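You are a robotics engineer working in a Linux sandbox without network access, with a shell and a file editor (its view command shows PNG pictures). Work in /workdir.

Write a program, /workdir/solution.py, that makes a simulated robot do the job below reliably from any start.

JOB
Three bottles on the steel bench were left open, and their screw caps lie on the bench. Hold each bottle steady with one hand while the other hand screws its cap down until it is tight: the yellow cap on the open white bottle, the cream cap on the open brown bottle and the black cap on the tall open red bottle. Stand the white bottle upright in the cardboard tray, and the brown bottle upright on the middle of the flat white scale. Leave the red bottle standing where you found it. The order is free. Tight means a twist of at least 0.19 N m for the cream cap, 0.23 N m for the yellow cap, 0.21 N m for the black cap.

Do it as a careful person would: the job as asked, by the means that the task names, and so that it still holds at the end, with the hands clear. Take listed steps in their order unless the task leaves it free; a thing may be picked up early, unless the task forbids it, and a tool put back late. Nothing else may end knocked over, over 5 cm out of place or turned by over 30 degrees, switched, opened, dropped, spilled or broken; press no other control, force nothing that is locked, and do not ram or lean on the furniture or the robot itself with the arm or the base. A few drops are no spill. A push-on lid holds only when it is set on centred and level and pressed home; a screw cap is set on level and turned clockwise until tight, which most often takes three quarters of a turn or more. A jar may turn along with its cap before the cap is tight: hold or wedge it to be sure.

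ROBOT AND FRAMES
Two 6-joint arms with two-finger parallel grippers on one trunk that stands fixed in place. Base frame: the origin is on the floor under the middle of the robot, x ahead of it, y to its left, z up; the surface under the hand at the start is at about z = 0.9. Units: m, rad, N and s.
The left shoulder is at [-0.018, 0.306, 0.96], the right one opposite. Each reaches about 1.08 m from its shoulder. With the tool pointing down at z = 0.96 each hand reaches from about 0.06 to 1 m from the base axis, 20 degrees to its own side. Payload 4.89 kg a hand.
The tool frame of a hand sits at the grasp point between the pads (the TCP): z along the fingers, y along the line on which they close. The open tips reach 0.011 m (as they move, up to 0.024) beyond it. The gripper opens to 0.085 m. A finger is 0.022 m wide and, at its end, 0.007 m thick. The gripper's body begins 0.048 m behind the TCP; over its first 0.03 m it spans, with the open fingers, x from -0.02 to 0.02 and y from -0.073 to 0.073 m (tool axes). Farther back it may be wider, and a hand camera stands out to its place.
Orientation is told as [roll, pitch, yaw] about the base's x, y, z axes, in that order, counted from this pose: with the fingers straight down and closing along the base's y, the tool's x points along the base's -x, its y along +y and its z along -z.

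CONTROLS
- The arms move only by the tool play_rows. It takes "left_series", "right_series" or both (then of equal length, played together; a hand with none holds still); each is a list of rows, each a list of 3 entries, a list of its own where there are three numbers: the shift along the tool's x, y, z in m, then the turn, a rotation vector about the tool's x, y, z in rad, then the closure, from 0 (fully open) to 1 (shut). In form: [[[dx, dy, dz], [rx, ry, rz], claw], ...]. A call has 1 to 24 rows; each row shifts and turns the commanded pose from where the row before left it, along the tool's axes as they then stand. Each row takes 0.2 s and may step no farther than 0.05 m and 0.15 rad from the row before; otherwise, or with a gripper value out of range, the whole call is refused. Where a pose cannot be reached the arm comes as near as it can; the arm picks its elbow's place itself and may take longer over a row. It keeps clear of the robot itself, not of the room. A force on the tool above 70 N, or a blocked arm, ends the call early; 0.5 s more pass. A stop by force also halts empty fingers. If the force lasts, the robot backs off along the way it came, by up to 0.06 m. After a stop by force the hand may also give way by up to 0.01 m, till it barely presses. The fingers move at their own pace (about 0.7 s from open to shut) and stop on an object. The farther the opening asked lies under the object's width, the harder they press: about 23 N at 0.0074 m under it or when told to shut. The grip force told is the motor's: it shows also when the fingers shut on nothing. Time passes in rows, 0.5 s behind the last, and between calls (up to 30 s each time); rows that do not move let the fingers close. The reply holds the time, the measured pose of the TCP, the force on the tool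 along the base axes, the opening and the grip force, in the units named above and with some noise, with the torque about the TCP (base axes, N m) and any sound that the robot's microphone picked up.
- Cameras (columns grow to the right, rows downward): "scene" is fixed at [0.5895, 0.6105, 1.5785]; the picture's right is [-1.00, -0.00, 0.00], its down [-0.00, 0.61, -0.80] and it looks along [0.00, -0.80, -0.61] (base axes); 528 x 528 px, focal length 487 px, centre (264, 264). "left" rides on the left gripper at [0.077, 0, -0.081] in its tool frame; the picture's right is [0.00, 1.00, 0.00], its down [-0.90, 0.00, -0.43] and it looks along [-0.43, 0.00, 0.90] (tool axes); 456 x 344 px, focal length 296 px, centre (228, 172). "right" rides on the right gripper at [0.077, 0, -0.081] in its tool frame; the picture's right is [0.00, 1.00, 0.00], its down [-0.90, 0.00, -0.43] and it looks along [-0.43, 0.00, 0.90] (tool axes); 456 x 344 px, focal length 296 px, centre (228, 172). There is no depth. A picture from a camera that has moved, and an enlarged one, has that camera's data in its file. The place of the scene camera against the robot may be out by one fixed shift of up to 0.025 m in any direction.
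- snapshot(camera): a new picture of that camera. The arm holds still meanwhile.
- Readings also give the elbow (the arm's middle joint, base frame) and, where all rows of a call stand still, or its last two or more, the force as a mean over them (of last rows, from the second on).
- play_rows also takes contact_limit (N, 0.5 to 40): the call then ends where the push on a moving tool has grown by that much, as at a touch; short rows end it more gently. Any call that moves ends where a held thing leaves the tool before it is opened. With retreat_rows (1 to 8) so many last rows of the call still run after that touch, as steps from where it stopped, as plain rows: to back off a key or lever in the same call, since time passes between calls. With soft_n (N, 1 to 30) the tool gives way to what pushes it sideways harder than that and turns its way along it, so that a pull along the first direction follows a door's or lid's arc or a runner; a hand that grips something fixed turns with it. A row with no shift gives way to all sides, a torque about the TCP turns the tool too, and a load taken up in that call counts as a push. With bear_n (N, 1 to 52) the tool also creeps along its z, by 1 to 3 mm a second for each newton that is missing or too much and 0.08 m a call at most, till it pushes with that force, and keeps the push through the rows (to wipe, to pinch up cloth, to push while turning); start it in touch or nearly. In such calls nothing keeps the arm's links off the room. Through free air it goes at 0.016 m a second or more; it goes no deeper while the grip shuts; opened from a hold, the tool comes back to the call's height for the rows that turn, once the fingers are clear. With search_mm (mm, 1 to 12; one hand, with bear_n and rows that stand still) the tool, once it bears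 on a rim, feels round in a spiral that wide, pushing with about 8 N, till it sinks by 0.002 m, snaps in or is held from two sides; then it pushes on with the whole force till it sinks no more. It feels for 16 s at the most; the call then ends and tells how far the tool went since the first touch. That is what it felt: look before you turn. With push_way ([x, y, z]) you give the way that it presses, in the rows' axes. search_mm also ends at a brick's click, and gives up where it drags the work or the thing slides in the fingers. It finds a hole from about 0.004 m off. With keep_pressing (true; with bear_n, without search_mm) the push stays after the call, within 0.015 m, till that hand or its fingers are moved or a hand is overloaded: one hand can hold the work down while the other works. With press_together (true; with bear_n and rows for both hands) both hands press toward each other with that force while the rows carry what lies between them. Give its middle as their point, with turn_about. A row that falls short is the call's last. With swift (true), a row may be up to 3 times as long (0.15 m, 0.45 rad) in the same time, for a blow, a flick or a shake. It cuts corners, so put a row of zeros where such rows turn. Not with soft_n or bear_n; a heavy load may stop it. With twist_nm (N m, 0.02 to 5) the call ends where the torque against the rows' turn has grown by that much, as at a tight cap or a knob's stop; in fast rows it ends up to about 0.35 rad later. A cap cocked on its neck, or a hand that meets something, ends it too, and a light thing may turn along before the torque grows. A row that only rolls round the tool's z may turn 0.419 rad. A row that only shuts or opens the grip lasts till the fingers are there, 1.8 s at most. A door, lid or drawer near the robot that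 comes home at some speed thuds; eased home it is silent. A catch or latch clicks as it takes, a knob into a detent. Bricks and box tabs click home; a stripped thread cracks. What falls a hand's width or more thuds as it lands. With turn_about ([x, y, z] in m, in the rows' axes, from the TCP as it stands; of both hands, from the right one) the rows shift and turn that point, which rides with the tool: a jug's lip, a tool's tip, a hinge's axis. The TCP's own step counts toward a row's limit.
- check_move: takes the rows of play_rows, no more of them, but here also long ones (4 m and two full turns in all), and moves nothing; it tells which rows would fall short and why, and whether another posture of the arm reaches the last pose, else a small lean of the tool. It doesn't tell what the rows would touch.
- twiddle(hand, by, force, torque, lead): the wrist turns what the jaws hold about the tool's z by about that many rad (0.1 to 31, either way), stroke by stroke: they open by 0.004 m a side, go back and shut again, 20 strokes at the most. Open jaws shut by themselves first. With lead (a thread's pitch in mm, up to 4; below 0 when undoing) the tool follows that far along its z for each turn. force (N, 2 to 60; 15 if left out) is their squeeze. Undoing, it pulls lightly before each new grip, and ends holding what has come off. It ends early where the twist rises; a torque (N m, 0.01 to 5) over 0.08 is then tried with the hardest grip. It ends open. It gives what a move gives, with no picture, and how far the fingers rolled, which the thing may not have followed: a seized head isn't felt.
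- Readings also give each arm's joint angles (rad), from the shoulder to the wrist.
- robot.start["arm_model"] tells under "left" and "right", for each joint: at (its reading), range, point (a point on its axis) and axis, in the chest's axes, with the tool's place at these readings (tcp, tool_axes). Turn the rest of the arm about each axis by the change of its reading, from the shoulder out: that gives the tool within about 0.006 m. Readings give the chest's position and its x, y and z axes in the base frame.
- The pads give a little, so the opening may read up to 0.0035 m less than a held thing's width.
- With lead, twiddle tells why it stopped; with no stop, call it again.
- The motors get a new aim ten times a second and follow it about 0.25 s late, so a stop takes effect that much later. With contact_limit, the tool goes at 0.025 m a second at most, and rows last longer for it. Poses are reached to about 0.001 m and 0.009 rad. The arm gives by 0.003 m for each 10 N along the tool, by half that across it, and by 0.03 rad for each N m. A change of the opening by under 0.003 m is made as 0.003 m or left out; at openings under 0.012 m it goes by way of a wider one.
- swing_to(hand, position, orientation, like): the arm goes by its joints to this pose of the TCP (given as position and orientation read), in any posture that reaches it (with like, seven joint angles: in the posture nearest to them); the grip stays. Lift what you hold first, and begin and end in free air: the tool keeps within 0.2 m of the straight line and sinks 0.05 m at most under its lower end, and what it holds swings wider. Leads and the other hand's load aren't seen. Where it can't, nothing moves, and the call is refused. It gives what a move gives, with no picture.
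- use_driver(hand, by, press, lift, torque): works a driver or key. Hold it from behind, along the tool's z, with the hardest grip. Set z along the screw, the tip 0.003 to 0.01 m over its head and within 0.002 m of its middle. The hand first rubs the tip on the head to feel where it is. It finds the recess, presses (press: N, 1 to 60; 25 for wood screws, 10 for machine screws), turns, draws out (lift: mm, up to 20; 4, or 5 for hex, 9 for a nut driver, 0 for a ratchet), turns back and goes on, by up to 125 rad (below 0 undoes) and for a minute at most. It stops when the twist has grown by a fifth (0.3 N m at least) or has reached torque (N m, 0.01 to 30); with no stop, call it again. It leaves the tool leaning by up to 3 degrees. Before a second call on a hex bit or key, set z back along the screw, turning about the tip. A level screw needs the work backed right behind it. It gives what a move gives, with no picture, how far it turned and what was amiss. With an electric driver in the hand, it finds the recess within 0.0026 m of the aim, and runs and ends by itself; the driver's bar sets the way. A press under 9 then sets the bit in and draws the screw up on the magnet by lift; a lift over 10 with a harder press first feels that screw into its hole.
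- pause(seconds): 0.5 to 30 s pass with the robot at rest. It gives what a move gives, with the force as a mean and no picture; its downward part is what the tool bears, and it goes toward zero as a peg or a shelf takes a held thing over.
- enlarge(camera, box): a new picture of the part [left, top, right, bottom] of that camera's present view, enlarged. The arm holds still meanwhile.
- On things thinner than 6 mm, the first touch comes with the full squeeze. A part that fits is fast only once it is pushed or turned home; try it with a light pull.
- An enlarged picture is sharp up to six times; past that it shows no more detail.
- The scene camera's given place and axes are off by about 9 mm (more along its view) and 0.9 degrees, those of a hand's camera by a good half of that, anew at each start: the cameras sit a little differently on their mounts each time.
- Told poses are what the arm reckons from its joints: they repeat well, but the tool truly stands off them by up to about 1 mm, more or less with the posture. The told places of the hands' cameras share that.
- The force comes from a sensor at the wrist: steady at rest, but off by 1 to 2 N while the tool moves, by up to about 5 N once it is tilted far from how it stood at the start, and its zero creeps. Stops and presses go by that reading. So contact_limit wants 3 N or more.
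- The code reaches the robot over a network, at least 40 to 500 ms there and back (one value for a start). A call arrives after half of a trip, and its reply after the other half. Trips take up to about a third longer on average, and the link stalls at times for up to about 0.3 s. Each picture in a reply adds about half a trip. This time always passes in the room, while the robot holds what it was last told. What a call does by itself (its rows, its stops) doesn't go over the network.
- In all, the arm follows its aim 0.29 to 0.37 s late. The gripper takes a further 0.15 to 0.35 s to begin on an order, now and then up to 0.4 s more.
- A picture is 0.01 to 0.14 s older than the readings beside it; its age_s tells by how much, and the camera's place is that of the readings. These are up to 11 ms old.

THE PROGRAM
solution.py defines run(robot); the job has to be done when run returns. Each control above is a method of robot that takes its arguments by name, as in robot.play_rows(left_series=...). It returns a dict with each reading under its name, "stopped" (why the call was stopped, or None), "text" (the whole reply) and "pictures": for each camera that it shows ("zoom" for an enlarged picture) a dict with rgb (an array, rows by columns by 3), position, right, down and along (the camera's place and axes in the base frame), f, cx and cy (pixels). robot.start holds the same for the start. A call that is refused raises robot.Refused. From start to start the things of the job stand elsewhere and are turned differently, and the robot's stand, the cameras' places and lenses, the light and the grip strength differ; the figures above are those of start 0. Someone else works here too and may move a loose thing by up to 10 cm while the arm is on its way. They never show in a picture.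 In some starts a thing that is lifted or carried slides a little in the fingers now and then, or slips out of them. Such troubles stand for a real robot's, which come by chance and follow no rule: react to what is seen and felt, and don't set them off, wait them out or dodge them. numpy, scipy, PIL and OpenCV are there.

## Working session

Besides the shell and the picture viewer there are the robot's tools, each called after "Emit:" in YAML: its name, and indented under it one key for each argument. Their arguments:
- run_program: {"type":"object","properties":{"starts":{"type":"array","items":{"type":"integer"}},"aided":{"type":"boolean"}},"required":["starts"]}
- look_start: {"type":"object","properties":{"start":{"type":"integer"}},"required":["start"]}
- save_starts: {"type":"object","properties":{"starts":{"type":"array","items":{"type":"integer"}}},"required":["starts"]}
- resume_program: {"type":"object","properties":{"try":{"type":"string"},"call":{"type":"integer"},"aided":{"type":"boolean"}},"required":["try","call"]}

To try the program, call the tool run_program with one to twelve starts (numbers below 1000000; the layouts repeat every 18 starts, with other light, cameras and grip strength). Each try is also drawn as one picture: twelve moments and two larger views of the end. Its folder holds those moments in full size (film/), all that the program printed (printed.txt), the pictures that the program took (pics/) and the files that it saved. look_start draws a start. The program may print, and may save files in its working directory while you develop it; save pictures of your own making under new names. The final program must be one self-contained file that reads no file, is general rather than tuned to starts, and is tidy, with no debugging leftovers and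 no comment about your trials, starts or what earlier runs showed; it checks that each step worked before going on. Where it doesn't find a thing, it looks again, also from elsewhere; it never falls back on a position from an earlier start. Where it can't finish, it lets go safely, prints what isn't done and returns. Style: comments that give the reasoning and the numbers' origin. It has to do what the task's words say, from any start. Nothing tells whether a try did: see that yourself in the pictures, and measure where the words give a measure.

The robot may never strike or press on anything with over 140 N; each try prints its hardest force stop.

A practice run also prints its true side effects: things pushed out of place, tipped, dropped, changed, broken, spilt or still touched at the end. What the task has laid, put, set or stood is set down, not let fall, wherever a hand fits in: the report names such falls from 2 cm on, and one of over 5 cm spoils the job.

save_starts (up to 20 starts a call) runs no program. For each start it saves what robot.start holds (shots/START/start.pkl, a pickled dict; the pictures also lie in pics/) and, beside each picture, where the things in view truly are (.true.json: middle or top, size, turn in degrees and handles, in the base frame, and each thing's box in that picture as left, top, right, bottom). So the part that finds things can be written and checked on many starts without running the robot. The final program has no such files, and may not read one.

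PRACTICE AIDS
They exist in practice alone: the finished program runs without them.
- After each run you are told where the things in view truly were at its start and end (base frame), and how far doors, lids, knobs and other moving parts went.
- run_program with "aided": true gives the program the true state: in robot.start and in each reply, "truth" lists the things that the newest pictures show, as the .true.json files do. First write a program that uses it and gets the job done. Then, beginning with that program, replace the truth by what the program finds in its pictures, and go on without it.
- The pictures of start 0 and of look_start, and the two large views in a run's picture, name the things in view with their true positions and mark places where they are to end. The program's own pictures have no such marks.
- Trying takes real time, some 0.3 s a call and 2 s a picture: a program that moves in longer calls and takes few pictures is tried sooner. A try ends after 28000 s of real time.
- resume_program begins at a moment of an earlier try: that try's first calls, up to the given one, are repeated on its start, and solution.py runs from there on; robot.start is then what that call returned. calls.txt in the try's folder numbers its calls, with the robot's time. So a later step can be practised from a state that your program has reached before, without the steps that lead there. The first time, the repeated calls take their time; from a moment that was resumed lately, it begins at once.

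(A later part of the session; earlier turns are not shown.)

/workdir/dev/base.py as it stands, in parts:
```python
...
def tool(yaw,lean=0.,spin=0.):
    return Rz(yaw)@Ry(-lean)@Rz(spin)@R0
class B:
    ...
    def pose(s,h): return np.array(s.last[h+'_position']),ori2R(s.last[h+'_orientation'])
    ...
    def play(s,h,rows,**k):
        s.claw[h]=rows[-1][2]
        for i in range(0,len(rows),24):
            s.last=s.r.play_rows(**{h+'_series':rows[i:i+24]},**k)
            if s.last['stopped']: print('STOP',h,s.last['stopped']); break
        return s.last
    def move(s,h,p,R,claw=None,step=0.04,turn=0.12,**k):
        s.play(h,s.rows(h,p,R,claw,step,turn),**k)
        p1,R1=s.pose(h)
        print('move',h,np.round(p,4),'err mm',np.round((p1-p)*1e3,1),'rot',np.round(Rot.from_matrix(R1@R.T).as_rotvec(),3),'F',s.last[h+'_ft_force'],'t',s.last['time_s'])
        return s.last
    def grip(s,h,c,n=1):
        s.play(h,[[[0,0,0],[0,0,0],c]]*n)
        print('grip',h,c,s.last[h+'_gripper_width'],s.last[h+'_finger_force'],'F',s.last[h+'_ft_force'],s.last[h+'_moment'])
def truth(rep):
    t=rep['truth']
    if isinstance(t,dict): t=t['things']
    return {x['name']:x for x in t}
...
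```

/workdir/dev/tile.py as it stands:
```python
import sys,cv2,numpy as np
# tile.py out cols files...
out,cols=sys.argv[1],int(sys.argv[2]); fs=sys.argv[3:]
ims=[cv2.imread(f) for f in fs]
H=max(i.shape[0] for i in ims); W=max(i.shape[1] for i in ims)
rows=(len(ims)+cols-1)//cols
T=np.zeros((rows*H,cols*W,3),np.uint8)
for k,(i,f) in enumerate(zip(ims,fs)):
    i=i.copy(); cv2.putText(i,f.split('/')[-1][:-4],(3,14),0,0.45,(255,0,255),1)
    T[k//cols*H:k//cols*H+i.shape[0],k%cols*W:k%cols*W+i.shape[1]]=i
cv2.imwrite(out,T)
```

View /workdir/dev/t.png

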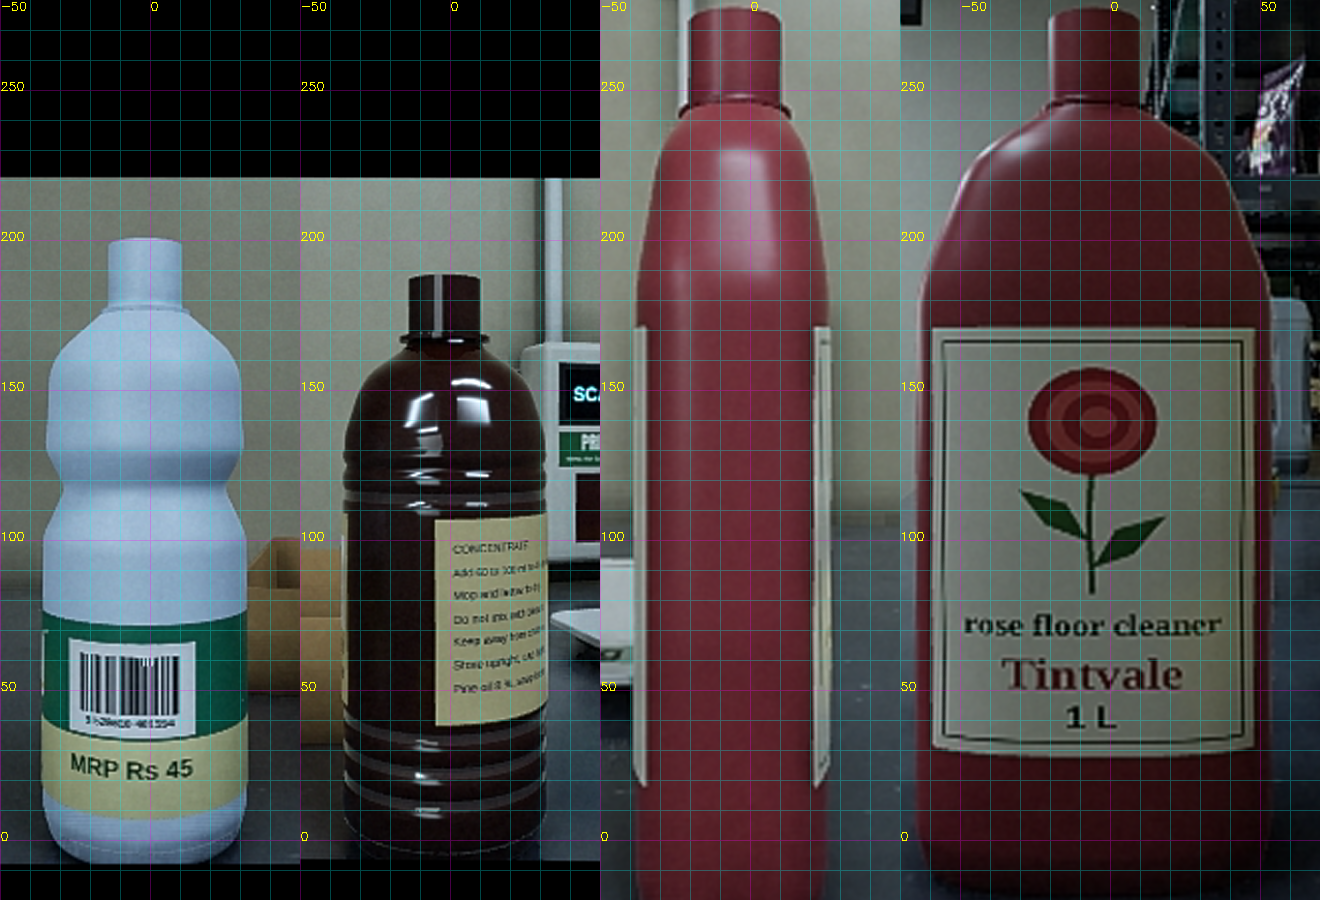

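View /workdir/dev/t2.png

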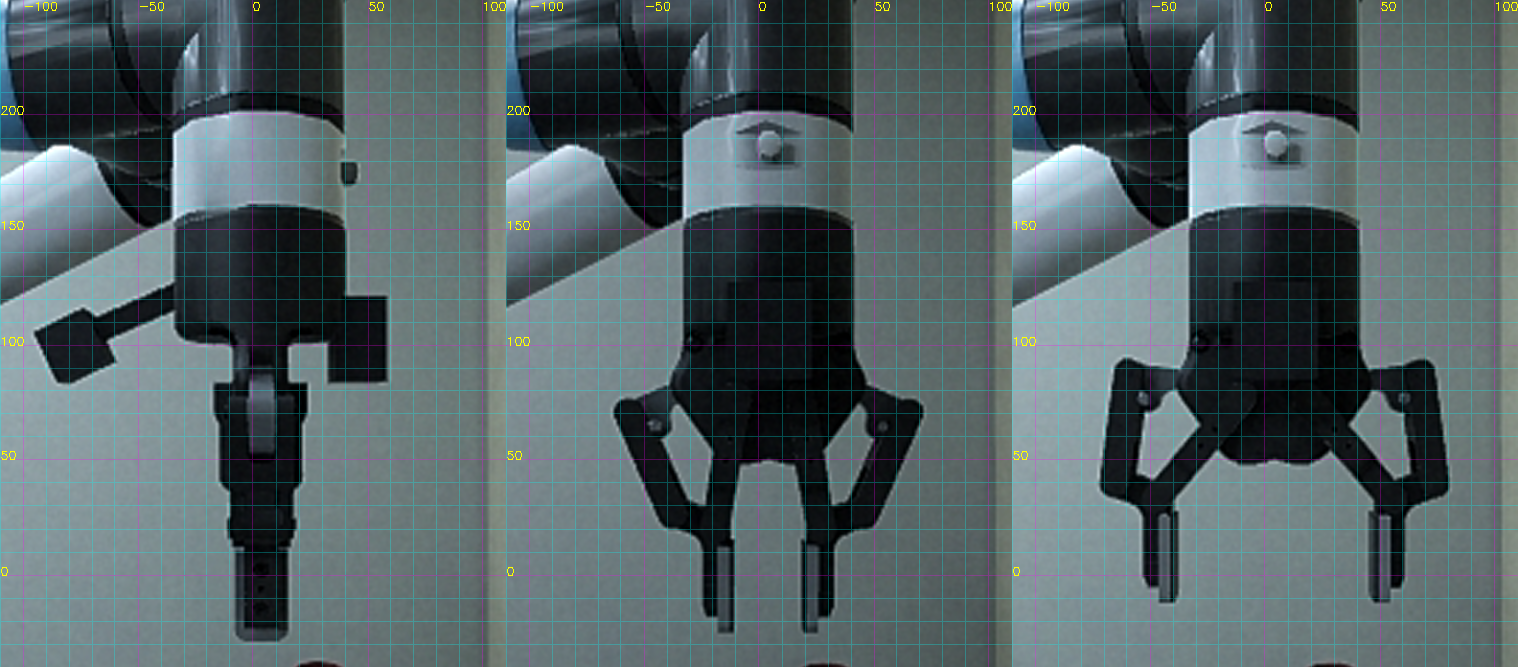

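View /workdir/dev/t3.png

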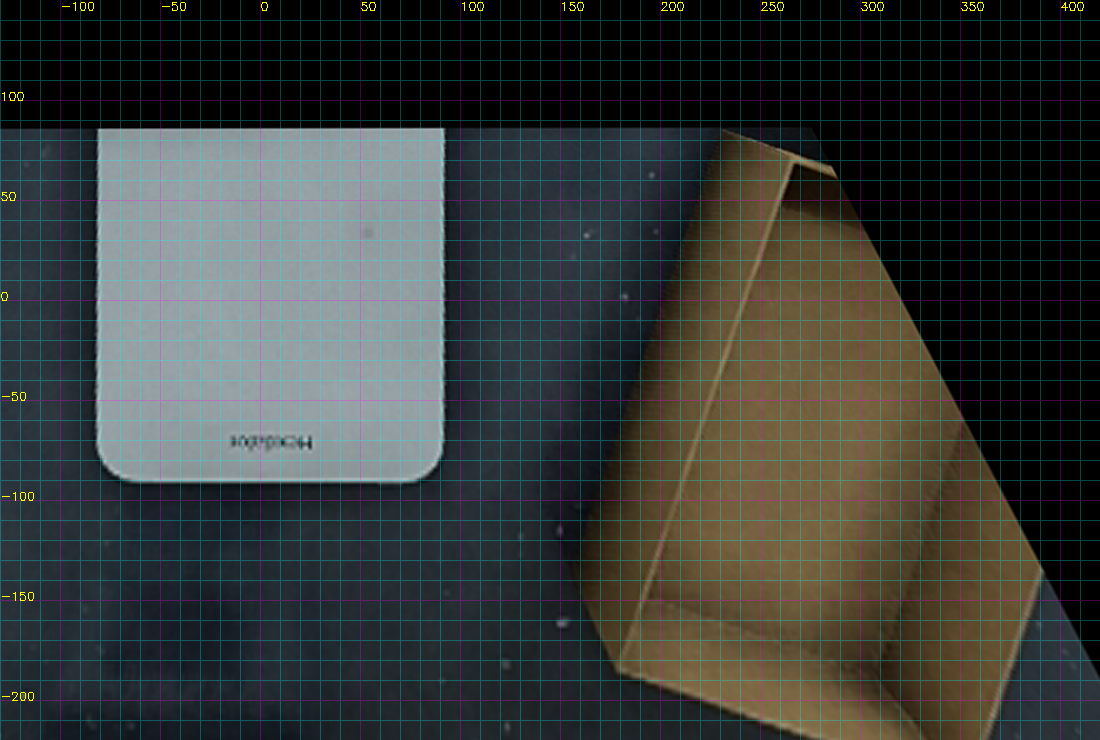

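```bash
cd /workdir; cat > dev/layouts.py <<'E'
import json,pickle,numpy as np
NAMES={'fabric whitener bottle':'white','pine disinfectant bottle':'brown','red floor cleaner bottle':'red','display tray':'tray','kitchen scale pan':'scale','black cap':'black','cream cap':'cream','yellow cap':'yellow'}
def layout(i):
    i%=18
    t={}
    for c in ['scene','left','right']:
        for th in json.load(open(f'/workdir/shots/{i}/pics/000_{c}.true.json'))['things']:
            if th['name'] in NAMES:
                p=th.get('centre',th.get('top')); t[NAMES[th['name']]]=np.array([p[0],p[1],np.radians(th['yaw'])])
    off={'black':(-0.02,0),'cream':(0,0.2),'yellow':(0,0.42)}
    have=[k for k in off if k in t]
    o=t[have[0]][:2]-off[have[0]] if have else np.array([0.6,-0.28])
    for k in off:
        if k not in t: t[k]=np.array([*(o+off[k]),0])
    t['scale'][2]+=np.pi/2
    return t
E
cat > dev/p1_geom.py <<'E'
import itertools
from collections import namedtuple

import cv2
import numpy as np
from scipy import ndimage, optimize
from scipy.spatial import ConvexHull
from scipy.spatial.transform import Rotation

BENCH = 0.9

Bottle = namedtuple("Bottle", "cap goal height neck half outline")
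Cap = namedtuple("Cap", "radius height tight")
BOTTLES = {
    "white": Bottle("yellow", "tray", 0.197, 0.0122, (0.034, 0.034),
                    ((0.155, 0.034, 0.034), (0.175, 0.027, 0.027), (0.200, 0.015, 0.015))),
    "brown": Bottle("cream", "scale", 0.185, 0.012, (0.034, 0.034),
                    ((0.142, 0.034, 0.034), (0.164, 0.028, 0.028), (0.188, 0.015, 0.015))),
    "red": Bottle("black", None, 0.266, 0.015, (0.056, 0.029),
                  ((0.195, 0.056, 0.029), (0.225, 0.049, 0.027), (0.238, 0.032, 0.022),
                   (0.269, 0.019, 0.019))),
}
CAPS = {"yellow": Cap(0.015, 0.022, 0.23), "cream": Cap(0.015, 0.019, 0.19),
        "black": Cap(0.0185, 0.028, 0.21)}
TRAY_HALF, TRAY_RIM, TRAY_FLOOR = (0.083, 0.12), 0.06, 0.004
SCALE_HALF, SCALE_TOP, PAN_SHIFT = (0.108, 0.086), 0.018, 0.018
OPEN = 0.085
CAMERA = np.array([0.077, 0.0, -0.081])
FINGERS_DOWN = np.diag([-1.0, 1.0, -1.0])


def wrap(angle):
    return (angle + np.pi) % (2 * np.pi) - np.pi


def heading(yaw):
    return np.array([np.cos(yaw), np.sin(yaw)])


def frames(poses):
    poses = np.asarray(poses, float)
    cy, sy = np.cos(poses[..., 3]), np.sin(poses[..., 3])
    cl, sl = np.cos(poses[..., 4]), np.sin(poses[..., 4])
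    x = np.stack([-cy * cl, -sy * cl, -sl], -1)
    y = np.stack([-sy, cy, 0 * cy], -1)
    z = np.stack([cy * sl, sy * sl, -cl], -1)
    return np.stack([x, y, z], -1)


def tip_reach(width):
    return float(np.interp(width, (0.0, 0.03, 0.045, 0.068, OPEN), (0.024, 0.0235, 0.022, 0.017, 0.011)))


def hand_balls(width):
    half, tip = width / 2, tip_reach(width)
    balls = [(0, 0, -0.09, 0.03), (0.081, 0, -0.099, 0.021), (0.052, 0, -0.114, 0.012)]
    balls += [(0, 0, -back, 0.041) for back in np.arange(0.125, 0.28, 0.03)]
    for side in (-1, 1):
        balls += [(0, side * (half + 0.004), tip - back, 0.011) for back in (0.011, 0.024, 0.037)]
        balls += [(0, side * (half + 0.015), tip - 0.056, 0.018),
                  (0, side * (0.036 + 0.45 * half), -0.058, 0.019),
                  (0, side * (0.048 + 0.12 * half), -0.078, 0.02),
                  (0, side * 0.018, -0.068, 0.021),
                  (-0.041, side * 0.008, -0.096, 0.016), (-0.041, side * 0.008, -0.112, 0.016)]
    return np.array(balls)


class Linkage:
    def __init__(self, model, chest):
        point, axis = np.array(model["point"]), np.array(model["axis"])
        tool_z = np.array(model["tool_axes"][2])
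        across = axis[1]

        def apart(a, b, way):
            return np.linalg.norm(np.cross(point[a] - point[b], way))

        self.base = point[0] + chest
        self.upper, self.fore = apart(3, 1, across), apart(4, 3, across)
        self.offset = (point[5] - point[0]) @ across
        self.wrist = apart(6, 5, tool_z)
        self.tool = (np.array(model["tcp"]) - point[5]) @ tool_z

    def pan(self, wrist_xy):
        way = np.asarray(wrist_xy) - self.base[:2]
        out = np.sqrt(np.maximum((way ** 2).sum(-1) - self.offset ** 2, 1e-6))
        return np.arctan2(way[..., 1], way[..., 0]) - np.arctan2(self.offset, out), out

    def balls(self, poses, width):
        poses = np.atleast_2d(poses)
        axes = frames(poses)
        z = axes[:, :, 2]
        centre = poses[:, :3] - self.tool * z
        pan, out = self.pan(centre[:, :2])
        ahead = np.stack([np.cos(pan), np.sin(pan), 0 * pan], -1)
        across = np.stack([-np.sin(pan), np.cos(pan), 0 * pan], -1)
        link = np.cross(z, across)
        bend = np.linalg.norm(link, axis=1)
        link /= np.maximum(bend, 1e-6)[:, None]
        knee = centre - self.wrist * link
        wrist = knee - self.offset * across
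        r, h = ((wrist - self.base) * ahead).sum(1), wrist[:, 2] - self.base[2]
        span = np.hypot(r, h)
        rise = np.arctan2(h, r) + np.arccos(np.clip(
            (self.upper ** 2 + span ** 2 - self.fore ** 2) / (2 * self.upper * span), -1, 1))
        elbow = self.base + self.upper * (np.cos(rise)[:, None] * ahead + np.outer(np.sin(rise), (0, 0, 1)))
        roll = np.abs(poses[:, 3] - pan)
        slack = np.minimum.reduce([self.upper + self.fore - span, span - 0.2, out - 0.2,
                                   (bend - 0.3) * 0.3, (2.96 - roll) * 0.3])
        side = self.offset * across
        inward = np.sign(self.offset) * across
        parts = [(self.base + side + (elbow - self.base) * t, 0.062) for t in np.linspace(0.2, 1, 6)]
        parts += [(elbow + side / 2, 0.062), (elbow, 0.062)]
        parts += [(elbow + (wrist - elbow) * t, 0.045) for t in np.linspace(0.125, 1, 8)]
        parts += [(wrist - 0.025 * inward, 0.045), (wrist + side / 3, 0.043), (wrist + side * 2 / 3, 0.043)]
        parts += [(knee + link * t, 0.045) for t in (-0.025, 0.015, 0.055)]
        hand = hand_balls(width)
        centres = np.concatenate([np.stack([p for p, _ in parts], 1),
                                  poses[:, None, :3] + np.einsum("nij,mj->nmi", axes, hand[:, :3])], 1)
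        return centres, np.concatenate([[radius for _, radius in parts], hand[:, 3]]), slack


def prisms(name, place):
    x, y, yaw = place
    if name in BOTTLES:
        return [(x, y, yaw, a, b, b if a == b else 0.02, top) for top, a, b in BOTTLES[name].outline]
    if name in CAPS:
        radius = CAPS[name].radius
        return [(x, y, yaw, radius, radius, radius, CAPS[name].height)]
    if name == "scale":
        x, y = place[:2] - PAN_SHIFT * heading(yaw)
        return [(x, y, yaw, *SCALE_HALF, 0.02, SCALE_TOP + 0.003)]
    a, b = TRAY_HALF
    walls = [(*(place[:2] + side * a * heading(yaw)), yaw, 0.003, b) for side in (-1, 1)]
    walls += [(*(place[:2] + side * b * heading(yaw + np.pi / 2)), yaw, a, 0.003) for side in (-1, 1)]
    return [(*wall, 0.0, TRAY_RIM) for wall in walls]


def distance(points, solids):
    least = np.full(points.shape[:-1], 1.0)
    for x, y, yaw, a, b, corner, top in solids:
        dx, dy = points[..., 0] - x, points[..., 1] - y
        u = np.abs(dx * np.cos(yaw) + dy * np.sin(yaw)) - a + corner
        v = np.abs(dy * np.cos(yaw) - dx * np.sin(yaw)) - b + corner
        flat = np.hypot(np.maximum(u, 0), np.maximum(v, 0)) + np.minimum(np.maximum(u, v), 0) - corner
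        high = points[..., 2] - BENCH - top
        least = np.minimum(least, np.hypot(np.maximum(flat, 0), np.maximum(high, 0))
                           + np.minimum(np.maximum(flat, high), 0))
    return least
E
cat > dev/feas.py <<'E'
import sys; sys.path.insert(0,'/workdir/dev')
from p1_geom import *; from layouts import *
s=pickle.load(open('/workdir/shots/0/start.pkl','rb'))
L={h:Linkage(s['arm_model'][h],np.array(s['chest position'])) for h in ('left','right')}
def solids(t,skip): return [p for k,v in t.items() if k not in skip for p in prisms(k,v)]
def clear(h,poses,w,sol,bench=True):
    c,r,sl=L[h].balls(poses,w)
    d=(distance(c,sol)-r).min(1)
    if bench: d=np.minimum(d,(c[...,2]-r).min(1)-BENCH+0.01)
    return d,sl
if __name__=='__main__':
  for h in L: print(vars(L[h]))
  c,r,sl=L['left'].balls([0.4503,0.1196,1.1006,-0.394,1.107],OPEN); print(c[0,7],sl)
  for i in range(18):
    t=layout(i); out=f'{i:2d} '
    gone=[]
    for b in ['white','brown','red']:
        B=BOTTLES[b]; gone.append(B.cap)
        best=[]
        for hold,cap in (('left','right'),('right','left')):
            _,sl=clear(cap,[[*t[b][:2],BENCH+B.height+0.06,L[cap].pan(t[b][:2])[0],0]],0.03,[])
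            bb=(-1,0,0)
            yaws=np.radians(np.arange(-120,121,10)) if b!='red' else [wrap(t[b][2]),wrap(t[b][2]+np.pi)]
            for yaw in yaws:
                hh=0.09 if b!='red' else 0.135; back=0.003 if b!='red' else 0.025
                P=np.array([[*(t[b][:2]-(back+k)*heading(yaw)),BENCH+hh+dz,yaw,np.radians(65)] for k,dz in ((0,0),(0.04,0),(0.08,0),(0.08,0.1),(0.08,0.2))])
                d,s2=clear(hold,P,OPEN,solids(t,gone+[b]))
                c1,r1,_=L[hold].balls(P[0],OPEN); c2,r2,_=L[cap].balls([*t[b][:2],BENCH+B.height+0.01,L[cap].pan(t[b][:2])[0],0],0.03)
                aa=(np.linalg.norm(c1[0][:,None]-c2[0][None],axis=2)-r1[:,None]-r2[None]).min()
                sc=min(d.min(),s2.min())
                if sc>bb[0]: bb=(sc,np.degrees(yaw),aa)
            out+=f'{hold[0]}:{bb[0]*1e3:4.0f}@{bb[1]:4.0f} aa{bb[2]*1e3:3.0f} cap{sl[0]*1e3:4.0f} '
        out+='| '
        if B.goal: t[b]=t[B.goal].copy()
    print(out)
  print('carry')
  for i in range(18):
    t=layout(i); out=f'{i:2d} '
    for b in ['white','brown']:
        B=BOTTLES[b]; g=t[B.goal]; zg=TRAY_FLOOR if b=='white' else SCALE_TOP
        for name,hh,leans,w in (('body',0.135 if b=='white' else 0.115,(50,60),0.068),('cap',B.height+0.002,(25,35,45),0.03)):
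          for h in L:
            best=(-1,0,0,0)
            for lean in leans:
                yaws=np.radians(np.arange(-120,121,10))
                r=[]
                for pos,z,ww in ((t[b],0,w+0.017),(g,zg,w+0.017),(g,zg+0.06,w)):
                    P=np.array([[*pos[:2],BENCH+z+hh,y,np.radians(lean)] for y in yaws])
                    d,sl=clear(h,P,ww,solids(t,[b,B.cap,'yellow']))
                    r.append(np.minimum(d,sl))
                pl=np.minimum(r[1],r[2])
                sc=min(r[0].max(),pl.max())
                if sc>best[0]: best=(sc,lean,np.degrees(yaws[r[0].argmax()]),np.degrees(yaws[pl.argmax()]))
            out+=f'{name[0]}{h[0].upper()}:{best[0]*1e3:4.0f} l{best[1]} p{best[3]:4.0f} '
        out+='| '
        t[b]=g.copy()
    print(out)
E
python3 dev/feas.py
```

```text
{'base': array([0.0601, 0.42  , 0.96  ]), 'upper': np.float64(0.42503325922911256), 'fore': np.float64(0.39193905993402645), 'offset': np.float64(-0.13404016000000002), 'wrist': np.float64(0.10003152067979224), 'tool': np.float64(0.24208367)}
{'base': array([ 0.0601, -0.42  ,  0.96  ]), 'upper': np.float64(0.4250123773948383), 'fore': np.float64(0.3919980054940796), 'offset': np.float64(0.13401078000000002), 'wrist': np.float64(0.10006735228018528), 'tool': np.float64(0.24198534)}
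[-0.01899009  0.4505812   1.37648868] [0.05583587]
 0 l:  47@ -60 aa 33 cap  41 r:  47@ -30 aa 49 cap  53 | l:  47@ -80 aa 29 cap 116 r:  47@ -40 aa 46 cap -56 | l:  40@ -14 aa 79 cap  90 r:  85@ -14 aa 73 cap-221 | 
 1 l:  47@-110 aa 41 cap -58 r:  47@ -20 aa 48 cap 115 | l:  47@   0 aa 44 cap  72 r:  47@ -40 aa 45 cap -46 | l:  60@ -40 aa 71 cap  86 r:  86@ -40 aa 80 cap-194 | 
 2 l:  47@-120 aa 43 cap  28 r:  47@ -20 aa 51 cap 120 | l:  47@ -70 aa 29 cap  99 r:  47@ -30 aa 48 cap  -5 | l:  54@   0 aa 80 cap 154 r: -32@   0 aa 69 cap-141 | 
 3 l:  47@ -70 aa 33 cap  -2 r:  30@ -40 aa 45 cap  54 | l:  47@ -80 aa 29 cap  82 r:  47@ -30 aa 47 cap  36 | l: -42@  37 aa 65 cap 107 r:  37@  37 aa 65 cap -68 | 
 4 l:  47@ -60 aa 33 cap -58 r:  47@ -20 aa 49 cap  72 | l:  47@ -80 aa 29 cap  44 r:  47@ -30 aa 46 cap  10 | l:   7@  15 aa 77 cap  54 r:  88@  15 aa 67 cap-163 | 
 5 l:  47@ -60 aa 33 cap  39 r:  37@ -40 aa 45 cap  96 | l:  47@-120 aa 36 cap 162 r:  47@ -60 aa  2 cap  80 | l:  64@   0 aa 81 cap 164 r: -30@   0 aa 69 cap -93 | 
 6 l:  47@-110 aa 43 cap-108 r:  47@   0 aa 51 cap 170 | l:  47@ -70 aa 29 cap  51 r:  47@ -20 aa 48 cap 105 | l:  75@ -79 aa 64 cap 113 r:  84@ 101 aa 70 cap -78 | 
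 7 l:  44@ -20 aa 38 cap   1 r:  44@ -20 aa 51 cap  62 | l:  47@ -80 aa 29 cap  70 r:  47@ -30 aa 47 cap  10 | l:  51@  -2 aa 80 cap 121 r:  20@  -2 aa 70 cap-165 | 
 8 l:  47@-120 aa 42 cap  46 r:  47@ -20 aa 51 cap 105 | l:  47@ -80 aa 29 cap 118 r:  47@ -30 aa 47 cap  22 | l:  63@ -64 aa 66 cap  73 r:  37@ -64 aa 74 cap-172 | 
 9 l:  47@-110 aa 43 cap-132 r:  47@  10 aa 50 cap 173 | l:  47@ -60 aa 29 cap   2 r:  47@ -20 aa 46 cap 116 | l:  74@   0 aa 78 cap 130 r:  54@   0 aa 70 cap -37 | 
10 l:  47@-100 aa 38 cap -57 r:  30@ -30 aa 45 cap 101 | l:  47@-120 aa 38 cap  80 r:  47@ -20 aa 47 cap  99 | l:  72@   0 aa 78 cap 107 r:  79@   0 aa 71 cap -57 | 
11 l:  47@-100 aa 38 cap -87 r:  47@ -20 aa 48 cap  64 | l:  47@ -80 aa 29 cap  21 r:  47@ -30 aa 46 cap  -7 | l:  56@   0 aa 80 cap  36 r:  86@   0 aa 71 cap-157 | 
12 l:  47@-100 aa 38 cap -52 r:  47@ -20 aa 48 cap  93 | l:  47@ -90 aa 29 cap 112 r:  47@ -40 aa 46 cap -29 | l:  57@ -71 aa 66 cap 101 r:  37@ -71 aa 73 cap-202 | 
13 l:  47@ -60 aa 33 cap -38 r:  35@ -30 aa 47 cap  51 | l:  47@-110 aa 34 cap  68 r:  47@ -30 aa 47 cap  40 | l:  62@   0 aa 79 cap  84 r:  89@   0 aa 71 cap-117 | 
14 l:  47@ -50 aa 34 cap -21 r:  47@ -30 aa 48 cap  23 | l:  47@ -90 aa 29 cap  79 r:  40@ -70 aa 20 cap -86 | l:  53@   0 aa 81 cap  81 r:  82@   0 aa 70 cap-159 | 
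15 l:  47@-110 aa 38 cap  49 r:  40@ -30 aa 50 cap  38 | l:  47@ -80 aa 29 cap  95 r:  47@ -40 aa 45 cap -24 | l:  42@   0 aa 80 cap 122 r:  14@   0 aa 69 cap-165 | 
16 l:  47@ -50 aa 33 cap  74 r:  47@ -20 aa 51 cap 142 | l:  47@ -70 aa 29 cap 156 r:  47@ -70 aa-23 cap  55 | l:  66@   0 aa 81 cap 180 r: -52@   0 aa 69 cap -80 | 
17 l:  47@-120 aa 45 cap  -6 r:  47@ -10 aa 51 cap 177 | l:  47@ -70 aa 29 cap  56 r:  47@ -20 aa 48 cap 113 | l:  77@ -30 aa 70 cap  83 r:  72@ -30 aa 79 cap -67 | 
carry
 0 bL:  69 l50 p -30 bR:  45 l60 p -20 cL:  72 l45 p -30 cR:  58 l45 p  30 | bL:  -6 l60 p -40 bR:  43 l60 p -70 cL: -62 l45 p -40 cR:  67 l25 p  10 | 
 1 bL:  61 l50 p -80 bR:  25 l60 p -30 cL:  75 l45 p -30 cR:  63 l45 p  30 | bL: -57 l60 p -40 bR:  31 l50 p  70 cL:-111 l45 p -40 cR:  39 l35 p -10 | 
 2 bL:  62 l50 p -70 bR:  13 l60 p -30 cL:  73 l45 p -30 cR:  54 l45 p  20 | bL:  39 l60 p -40 bR:  72 l50 p  90 cL: -19 l45 p -40 cR:  82 l25 p  50 | 
 3 bL:  68 l50 p -50 bR: -10 l50 p  30 cL:  76 l45 p -20 cR: -42 l45 p  40 | bL:  38 l60 p -40 bR:  69 l50 p  60 cL: -20 l45 p -40 cR:  66 l45 p  60 | 
 4 bL:  65 l50 p   0 bR:  -8 l50 p  10 cL:  69 l45 p -20 cR: -17 l45 p  30 | bL:  25 l60 p -40 bR:  36 l60 p  80 cL: -32 l45 p -40 cR:  37 l35 p  50 | 
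 5 bL:  70 l50 p -30 bR:  30 l50 p  20 cL:  80 l45 p -30 cR:  47 l45 p  20 | bL:  60 l50 p -40 bR:  76 l50 p  90 cL:  31 l45 p -40 cR:  83 l25 p -20 | 
 6 bL:  70 l50 p   0 bR:   3 l50 p -10 cL:  84 l45 p -20 cR:  30 l45 p  30 | bL:  68 l50 p -40 bR:  57 l60 p 100 cL:  70 l45 p -40 cR:  73 l25 p -10 | 
 7 bL:  64 l50 p  30 bR:   0 l50 p  70 cL:  75 l45 p -20 cR:  12 l45 p  30 | bL:  52 l60 p -40 bR:  57 l60 p -60 cL:  -1 l45 p -40 cR:  64 l25 p  20 | 
 8 bL:  63 l50 p  10 bR:  11 l50 p  10 cL:  71 l45 p -30 cR:  35 l45 p  30 | bL: -20 l60 p -40 bR:  60 l60 p  80 cL: -75 l45 p -40 cR:  59 l45 p  60 | 
 9 bL:  64 l50 p -80 bR:   2 l60 p  80 cL:  79 l45 p -20 cR: -14 l45 p  10 | bL:  68 l50 p -40 bR:  72 l50 p  90 cL:  70 l45 p -40 cR:  78 l35 p  70 | 
10 bL:  69 l50 p -40 bR: -17 l60 p  10 cL:  73 l45 p -20 cR: -51 l45 p  40 | bL:  63 l50 p -40 bR:  64 l60 p  80 cL:  47 l45 p -30 cR:  68 l45 p  70 | 
11 bL:  64 l50 p -20 bR: -12 l50 p  10 cL:  53 l45 p -20 cR: -26 l45 p  30 | bL: -16 l60 p -30 bR:  41 l60 p  70 cL: -71 l45 p -30 cR:  16 l35 p  20 | 
12 bL:  61 l50 p -30 bR:  15 l50 p  30 cL:  35 l45 p -20 cR:  10 l45 p  30 | bL: -77 l60 p -40 bR:  36 l60 p  70 cL:-130 l45 p -40 cR:  30 l35 p  10 | 
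13 bL:  66 l50 p  20 bR:  -9 l60 p  40 cL:  73 l45 p -20 cR: -63 l45 p  40 | bL:  39 l60 p -40 bR:  61 l60 p  80 cL: -19 l45 p -40 cR:  44 l35 p -20 | 
14 bL:  60 l50 p -20 bR:   7 l60 p   0 cL:  32 l45 p -20 cR: -22 l45 p  30 | bL:  -4 l60 p -40 bR:  52 l60 p  80 cL: -60 l45 p -40 cR:  42 l35 p  50 | 
15 bL:  50 l60 p -50 bR:   4 l50 p -10 cL:  10 l45 p -30 cR:  22 l45 p  10 | bL:   4 l60 p -40 bR:  57 l50 p  80 cL: -52 l45 p -40 cR:  72 l25 p -10 | 
16 bL:  70 l50 p -40 bR:  45 l50 p -30 cL:  85 l45 p -30 cR:  73 l45 p  10 | bL:  63 l50 p -40 bR:  79 l50 p  90 cL:  50 l45 p -40 cR:  85 l25 p  60 | 
17 bL:  70 l50 p -10 bR:  -1 l50 p  10 cL:  82 l45 p -20 cR:  -4 l45 p  40 | bL:  63 l50 p -40 bR:  64 l50 p  90 cL:  50 l45 p -30 cR:  66 l45 p  70 | 
```

```bash
cd /workdir; cat dev/base.py > solution.py; cat >> solution.py <<'E'
def short(r,h):
    keys=[k for k in r if k not in ('text','truth','pictures','chest position','chest axes') and not k.startswith('left' if h=='right' else 'right') and 'joint angles' not in k and 'elbow' not in k]
    return {k:r[k] for k in keys}
def run(robot):
    b=B(robot); T=truth(robot.start)
    cap=np.array(T['yellow cap']['centre']); bot=np.array(T['fabric whitener bottle']['centre'])
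    b.move('left',[cap[0],cap[1],1.02],tool(0),claw=0.35)
    for i in range(3):
        b.grip('left',0.35); print(b.last['left_position'],b.last['left_orientation'])
    for i in range(3):
        b.play('left',[[[0,0,0.01],[0,0,0],0.35],[[0,0,-0.01],[0,0,0],0.35]]); print(b.last['left_position'],b.last['left_orientation'])
    robot.snapshot(camera='left')
    b.move('left',[cap[0],cap[1],0.9+0.004+0.0235],tool(0),step=0.02)
    b.grip('left',1.0)
    robot.snapshot(camera='left')
    b.move('left',[cap[0],cap[1],1.2],tool(0))
    b.move('left',[bot[0],bot[1],1.17],tool(1.9))
    yaw=0.2; R=tool(yaw,np.radians(65)); d=np.array([np.cos(yaw),np.sin(yaw),0])
    g=np.array([bot[0],bot[1],0.99])-0.003*d
    b.move('right',g-0.1*d+[0,0,0.25],R)
    b.move('right',g-0.1*d,R)
    robot.snapshot(camera='right')
    b.move('right',g,R,step=0.02)
    b.grip('right',1.0)
    r=robot.snapshot(camera='left'); print(truth(r))
    b.move('left',[bot[0],bot[1],1.097+0.0275+0.008],tool(1.9),step=0.02)
    robot.snapshot(camera='left')
    r=b.move('left',[bot[0],bot[1],1.097],tool(1.9),step=0.003,contact_limit=4); print(short(r,'left'))
    r=robot.enlarge(camera='scene',box=[150,240,250,340]); print(truth(r).get('yellow cap'))
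    for i in range(24):
        r=b.play('left',[[[0,0,0],[0,0,0.12],1.0]]*2,bear_n=5,twist_nm=0.3)
        print(i,r['left_position'],r['left_orientation'],r['left_ft_force'],r['left_moment'],r['right_moment'],r['left_gripper_width'],r['stopped'],[k for k in r if 'sound' in k or 'heard' in k])
        if r['stopped']: print(r['text']); break
        if r['left_orientation'][2]<-2.9: break
    r=robot.enlarge(camera='scene',box=[150,240,250,340]); print(truth(r).get('yellow cap'))
    r=robot.twiddle(hand='left',by=8,force=25,torque=0.3,lead=3); print(short(r,'left')); b.last=r; b.claw['left']=0.4
    r=robot.enlarge(camera='scene',box=[150,240,250,340]); print(truth(r).get('yellow cap'))
    b.grip('left',0.3)
    b.move('left',b.pose('left')[0]+[0,0,0.08],b.pose('left')[1])
    b.move('right',g+[0,0,0.01],R)
    b.move('right',g,R,step=0.003)
    b.grip('right',0.0)
    b.move('right',g-0.1*d,R)
    r=robot.enlarge(camera='scene',box=[150,240,250,340]); print(truth(r))
E
```

```text
(no output)
```

Emit:
run_program:
  starts: [0]
  aided: true

```text
start 0: the program ran to its end; ended at 105 s after 54 calls; force stops 0; side effects: none; picture: runs/004_start0/film.png
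truly, at the start (base frame, m): fabric whitener bottle middle [0.675, 0.013, 0.998], turned 55.0 degrees; pine disinfectant bottle middle [0.687, -0.186, 0.992], turned -127.0 degrees; red floor cleaner bottle middle [0.693, -0.373, 1.033], turned -14.0 degrees; display tray top [0.896, 0.031, 0.904], turned 139.0 degrees; kitchen scale pan top [0.895, -0.26, 0.918], turned -90.0 degrees; black cap middle [0.53, -0.33, 0.914], turned -90.0 degrees; cream cap middle [0.55, -0.13, 0.909], turned -90.0 degrees; yellow cap middle [0.55, 0.09, 0.911], turned -90.0 degrees
truly, at the end (base frame, m): fabric whitener bottle middle [0.676, 0.013, 0.998], turned 56.0 degrees; pine disinfectant bottle middle [0.687, -0.186, 0.992], turned -127.0 degrees; red floor cleaner bottle middle [0.693, -0.373, 1.033], turned -14.0 degrees; display tray top [0.896, 0.031, 0.904], turned 139.0 degrees; kitchen scale pan top [0.895, -0.26, 0.918], turned -90.0 degrees; yellow cap middle [0.676, 0.013, 1.09], turned -69.0 degrees; cream cap middle [0.55, -0.13, 0.909], turned -90.0 degrees; black cap middle [0.53, -0.33, 0.914], turned -90.0 degrees; cardboard display tray middle [0.896, 0.031, 0.927], turned 139.0 degrees; kitchen scale tare button middle [0.791, -0.315, 0.919], slid to -0.0 (shut 0.0, open 0.002); kitchen scale middle [0.877, -0.26, 0.909], turned -90.0 degrees; sponge middle [0.775, 0.38, 0.916]
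truly, parts that move: top bench drawer slides from 0 (shut) to 400 (open) mm: 0 at the start, 0 to 0 on the way, 0 at the end; middle bench drawer slides from 0 (shut) to 400 (open) mm: 0 at the start, 0 to 0 on the way, 0 at the end; kitchen scale tare button slides from 0 (shut) to 2 (open) mm: -0 at the start, -0 to -0 on the way, -0 at the end
0.05, -0.05, 0.01]
move left [0.6748 0.0127 1.1861] err mm [ 0.1  0.  -0.3] rot [0. 0. 0.] F [-0.8, -1.5, -0.4] t 96.7
move right [0.6721 0.0124 1.    ] err mm [-0.1  0.7  0.2] rot [ 0.     0.004 -0.002] F [-0.1, -1.0, -4.4] t 98.7
move right [0.6721 0.0124 0.99  ] err mm [-0.1 -0.3  0.4] rot [-0.    -0.004 -0.003] F [-0.4, -1.7, -5.2] t 100.5
grip right 0.0 0.0853 0.0 F [-0.6, -1.3, 0.3] [0.07, 0.02, 0.15]
move right [ 0.5741 -0.0075  0.99  ] err mm [-0.6 -0.6  0.5] rot [0.002 0.002 0.001] F [-0.1, -0.7, -0.4] t 104.7
{'fabric whitener bottle': {'name': 'fabric whitener bottle', 'centre': [0.676, 0.013, 0.998], 'size': [0.068, 0.068, 0.197], 'yaw': 56.0, 'tilt': 0, 'foot_top_z': [0.9, 1.097]}, 'pine disinfectant bottle': {'name': 'pine disinfectant bottle', 'centre': [0.687, -0.186, 0.992], 'size': [0.068, 0.068, 0.185], 'yaw': -127.0, 'tilt': 0, 'foot_top_z': [0.9, 1.085]}, 'red floor cleaner bottle': {'name': 'red floor cleaner bottle', 'centre': [0.693, -0.373, 1.033], 'size': [0.112, 0.058, 0.266], 'yaw': -14.0, 'tilt': 0, 'foot_top_z': [0.9, 1.166]}, 'display tray': {'name': 'display tray', 'top': [0.896, 0.031, 0.904], 'size': [0.159, 0.234], 'yaw': 139.0}, 'kitchen scale pan': {'name': 'kitchen scale pan', 'top': [0.895, -0.26, 0.918], 'size': [0.146, 0.14], 'yaw': -90.0}, 'yellow cap': {'name': 'yellow cap', 'centre': [0.676, 0.013, 1.09], 'size': [0.03, 0.03, 0.022], 'yaw': -69.0, 'tilt': 0, 'foot_top_z': [1.079, 1.101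]}, 'cream cap': {'name': 'cream cap', 'centre': [0.55, -0.13, 0.909], 'size': [0.03, 0.03, 0.019], 'yaw': -90.0, 'tilt': 0, 'foot_top_z': [0.9, 0.919]}, 'black cap': {'name': 'black cap', 'centre': [0.53, -0.33, 0.914], 'size': [0.037, 0.037, 0.028], 'yaw': -90.0, 'tilt': 0, 'foot_top_z': [0.9, 0.928]}, 'cardboard display tray': {'name': 'cardboard display tray', 'centre': [0.896, 0.031, 0.927], 'size': [0.165, 0.24, 0.055], 'yaw': 139.0, 'tilt': 0, 'foot_top_z': [0.9, 0.955]}, 'kitchen scale tare button': {'name': 'kitchen scale tare button', 'centre': [0.791, -0.315, 0.919], 'handles': [[0.791, -0.315, 0.921]], 'moves': 'slides', 'axis': [0.0, 0.0, -1.0], 'now': -0.0, 'shut_open': [0.0, 0.002]}, 'kitchen scale': {'name': 'kitchen scale', 'centre': [0.877, -0.26, 0.909], 'size': [0.17, 0.22, 0.018], 'yaw': -90.0, 'tilt': 0, 'foot_top_z': [0.9, 0.918]}, 'sponge': {'name': 'sponge', 'centre': [0.775, 0.38, 0.916], 'corners': [[0.826, 0.397, 0.903], [0.74, 0.42, 0.903], [0.724, 0.363, 0.903], [0.811, 0.339, 0.929]], 'top_z': 0.932}}
```

```bash
cd /workdir; cut -c1-520 runs/004_start0/printed.txt | grep -v "^{'fabric" | sed 's/, .stopped.: None//' | head -90; ls runs/004_start0/pics | grep png
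```

```text
move left [0.55 0.09 1.02] err mm [-0.2  0.3 -0.5] rot [-0.002  0.    -0.003] F [-0.6, -1.1, 0.6] t 2.7
grip left 0.35 0.0552 0.0 F [-1.0, -1.2, 0.6] [0.18, -0.14, 0.01]
[0.55, 0.0902, 1.0196] [-0.002, -0.002, -0.003]
grip left 0.35 0.0552 0.2 F [-1.0, -1.3, 0.8] [0.19, -0.14, 0.01]
[0.55, 0.0902, 1.0196] [-0.002, -0.002, -0.003]
grip left 0.35 0.0552 0.1 F [-1.2, -1.4, 0.6] [0.2, -0.18, 0.01]
[0.55, 0.0902, 1.0196] [-0.002, -0.002, -0.003]
[0.5501, 0.0902, 1.0195] [-0.002, -0.002, -0.003]
[0.5494, 0.0902, 1.0193] [0.0, -0.002, -0.003]
[0.5498, 0.0901, 1.0195] [0.0, -0.002, -0.003]
move left [0.55   0.09   0.9275] err mm [ 0.2 -0.1  0.2] rot [0.    0.    0.005] F [-0.5, -0.6, 0.5] t 12.4
grip left 1.0 0.03 23.0 F [-0.6, -0.6, 0.6] [0.07, -0.08, 0.02]
move left [0.55 0.09 1.2 ] err mm [-0.2  0.2 -0.3] rot [-0.002  0.003 -0.003] F [-0.5, 0.1, 0.1] t 17.5
move left [0.675 0.013 1.17 ] err mm [ 0.3 -0.2 -0.2] rot [-0.002 -0.001  0.001] F [-0.4, -0.3, 0.1] t 21.6
move right [ 0.5741 -0.0075  1.24  ] err mm [-0.4 -0.3  0.4] rot [0.    0.004 0.001] F [-0.4, -1.3, -0.6] t 24.6
move right [ 0.5741 -0.0075  0.99  ] err mm [1.7 0.1 0.1] rot [ 0.003 -0.008  0.005] F [-1.2, -1.4, 0.4] t 26.9
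move right [0.6721 0.0124 0.99  ] err mm [-0.4 -0.2 -0.5] rot [-0.001  0.005 -0.003] F [-1.2, -2.0, -0.2] t 29.2
grip right 1.0 0.0657 22.9 F [-0.9, -1.8, -0.1] [0.1, -0.04, 0.19]
move left [0.675  0.013  1.1325] err mm [0.  0.  0.6] rot [-0.004 -0.001 -0.001] F [-0.9, -0.8, 0.5] t 33.4
STOP left stopped in row 10 (left hand): the force on the tool changed by as much as was asked; the commanded pose now lies on the row's line, as far along as the tool got
move left [0.675 0.013 1.097] err mm [ 0.1 -0.5 14. ] rot [ 0.003 -0.001 -0.001] F [0.0, -1.7, 1.8] t 36.6
{'stopped': "stopped in row 10 (left hand): the force on the tool changed by as much as was asked; the commanded pose now lies on the row's line, as far along as the tool got", 'time_s': 36.6, 'left_position': [0.6751, 0.0125, 1.111], 'left_orientation': [-0.002, -0.003, 1.899], 'left_ft_force': [0.0, -1.7, 1.8], 'left_moment': [0.07, 0.02, 0.01], 'left_gripper_width': 0.03, 'left_finger_force': 22.7, "left joints allow a turn about the tool's z of": [5.236, -0.698], 'stopped in row 10 (left hand)': "the force on t
{'name': 'yellow cap', 'centre': [0.675, 0.014, 1.095], 'size': [0.03, 0.03, 0.022], 'yaw': 18.0, 'tilt': 0, 'foot_top_z': [1.084, 1.106]}
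0 [0.6749, 0.0129, 1.1109] [-0.003, -0.002, 1.661] [-0.3, -2.1, 4.0] [0.12, -0.02, 0.04] [0.07, -0.03, 0.16] 0.03 None []
1 [0.6747, 0.013, 1.1108] [-0.005, -0.002, 1.421] [-0.4, -2.9, 4.3] [0.03, -0.03, 0.03] [0.05, -0.11, 0.15] 0.03 None []
2 [0.675, 0.0129, 1.1106] [-0.002, -0.002, 1.182] [-1.2, -1.7, 3.8] [0.06, -0.07, 0.04] [0.06, 0.01, 0.12] 0.03 None []
3 [0.6749, 0.0127, 1.1105] [-0.005, -0.005, 0.939] [-0.9, -2.5, 3.7] [-0.17, -0.19, 0.03] [0.08, 0.04, 0.15] 0.03 None []
4 [0.6749, 0.0128, 1.1104] [-0.005, -0.002, 0.7] [0.1, -2.8, 5.0] [-0.22, -0.14, 0.04] [0.09, 0.04, 0.11] 0.03 None []
5 [0.675, 0.0129, 1.1102] [-0.003, -0.002, 0.461] [-0.1, -2.9, 3.4] [-0.13, -0.19, 0.03] [0.08, 0.03, 0.12] 0.03 None []
6 [0.6751, 0.0128, 1.11] [-0.002, -0.002, 0.223] [-2.2, -2.1, 5.9] [-0.23, -0.15, 0.03] [0.18, 0.0, 0.14] 0.03 None []
7 [0.6753, 0.013, 1.1099] [-0.004, -0.002, -0.024] [-1.3, -2.3, 3.0] [-0.19, -0.09, 0.03] [0.09, 0.03, 0.16] 0.03 None []
8 [0.675, 0.0128, 1.1094] [-0.004, -0.004, -0.26] [-2.2, -0.8, 4.0] [-0.21, 0.01, 0.04] [0.18, -0.03, 0.11] 0.03 None []
9 [0.675, 0.0128, 1.1092] [-0.005, -0.004, -0.499] [-2.4, -0.5, 3.9] [-0.22, -0.04, 0.04] [0.18, -0.01, 0.14] 0.03 None []
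10 [0.6752, 0.0127, 1.109] [-0.003, -0.003, -0.74] [-2.0, -1.0, 4.4] [-0.08, 0.06, 0.04] [0.18, -0.01, 0.11] 0.03 None []
11 [0.6749, 0.013, 1.109] [-0.002, -0.002, -0.981] [-0.2, -1.3, 4.2] [-0.11, -0.03, 0.04] [0.11, -0.05, 0.11] 0.03 None []
12 [0.6751, 0.0129, 1.1088] [-0.002, 0.003, -1.22] [-1.0, -0.2, 3.7] [-0.13, 0.07, 0.04] [0.13, 0.03, 0.15] 0.03 None []
13 [0.675, 0.0129, 1.1087] [-0.004, 0.005, -1.459] [-0.6, -1.0, 3.9] [-0.07, 0.05, 0.04] [0.13, -0.05, 0.19] 0.03 None []
14 [0.6752, 0.0131, 1.1085] [-0.005, 0.004, -1.7] [-1.7, -1.1, 4.6] [0.1, 0.11, 0.04] [0.1, -0.01, 0.11] 0.03 None []
15 [0.675, 0.0131, 1.1082] [-0.003, 0.003, -1.941] [-0.5, -1.9, 4.6] [0.21, 0.07, 0.04] [0.05, -0.05, 0.08] 0.03 None []
16 [0.6751, 0.013, 1.108] [-0.005, 0.003, -2.183] [-0.4, -1.4, 6.0] [0.12, 0.02, 0.03] [0.07, -0.04, 0.07] 0.03 None []
17 [0.6751, 0.013, 1.1079] [-0.005, 0.005, -2.423] [-0.2, -1.8, 6.0] [0.16, 0.04, 0.04] [0.07, -0.03, 0.12] 0.03 None []
18 [0.6751, 0.013, 1.1077] [-0.007, 0.007, -2.659] [-0.2, -1.9, 4.3] [0.14, 0.0, 0.04] [0.06, -0.02, 0.12] 0.03 None []
19 [0.6752, 0.0128, 1.1076] [-0.009, 0.005, -2.899] [-0.9, -1.7, 6.2] [0.09, -0.22, 0.05] [0.0, 0.0, 0.08] 0.03 None []
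20 [0.6752, 0.0128, 1.1074] [-0.011, 0.003, -3.14] [0.1, -1.5, 4.2] [0.07, -0.07, 0.03] [0.07, -0.05, 0.1] 0.03 None []
{'name': 'yellow cap', 'centre': [0.675, 0.014, 1.091], 'size': [0.03, 0.03, 0.022], 'yaw': 90.0, 'tilt': 0, 'foot_top_z': [1.08, 1.102]}
{'stopped': 'the twist at the wrist rose to the torque asked for', 'time_s': 93.2, 'left_position': [0.6748, 0.0128, 1.1061], 'left_orientation': [-0.005, 0.007, -1.729], 'left_ft_force': [-0.4, -0.3, 0.5], 'left_mean force': [-0.43, -0.4, 0.38], 'left_moment': [0.04, -0.06, 0.01], 'left_gripper_width': 0.0448, 'left_finger_force': 0.0, 'fingers rolled': 2.129, 'strokes': 3}
{'name': 'yellow cap', 'centre': [0.675, 0.013, 1.09], 'size': [0.03, 0.03, 0.022], 'yaw': -69.0, 'tilt': 0, 'foot_top_z': [1.079, 1.101]}
grip left 0.3 0.0601 0.0 F [-0.4, -0.4, 0.5] [0.05, -0.05, 0.01]
move left [0.6748 0.0127 1.1861] err mm [ 0.1  0.  -0.3] rot [0. 0. 0.] F [-0.8, -1.5, -0.4] t 96.7
move right [0.6721 0.0124 1.    ] err mm [-0.1  0.7  0.2] rot [ 0.     0.004 -0.002] F [-0.1, -1.0, -4.4] t 98.7
move right [0.6721 0.0124 0.99  ] err mm [-0.1 -0.3  0.4] rot [-0.    -0.004 -0.003] F [-0.4, -1.7, -5.2] t 100.5
grip right 0.0 0.0853 0.0 F [-0.6, -1.3, 0.3] [0.07, 0.02, 0.15]
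move right [ 0.5741 -0.0075  0.99  ] err mm [-0.6 -0.6  0.5] rot [0.002 0.002 0.001] F [-0.1, -0.7, -0.4] t 104.7
000_left.png
000_right.png
000_scene.png
009_left.png
013_left.png
020_right.png
024_left.png
026_left.png
028_zoom.png
056_zoom.png
059_zoom.png
068_zoom.png
```

```bash
cd /workdir/runs/004_start0/pics; python3 /workdir/dev/tile.py /workdir/dev/t.png 3 009_left.png 013_left.png 020_right.png 024_left.png 026_left.png;  python3 /workdir/dev/tile.py /workdir/dev/t2.png 3 028_zoom.png 056_zoom.png 068_zoom.png
```

```text
(no output)
```

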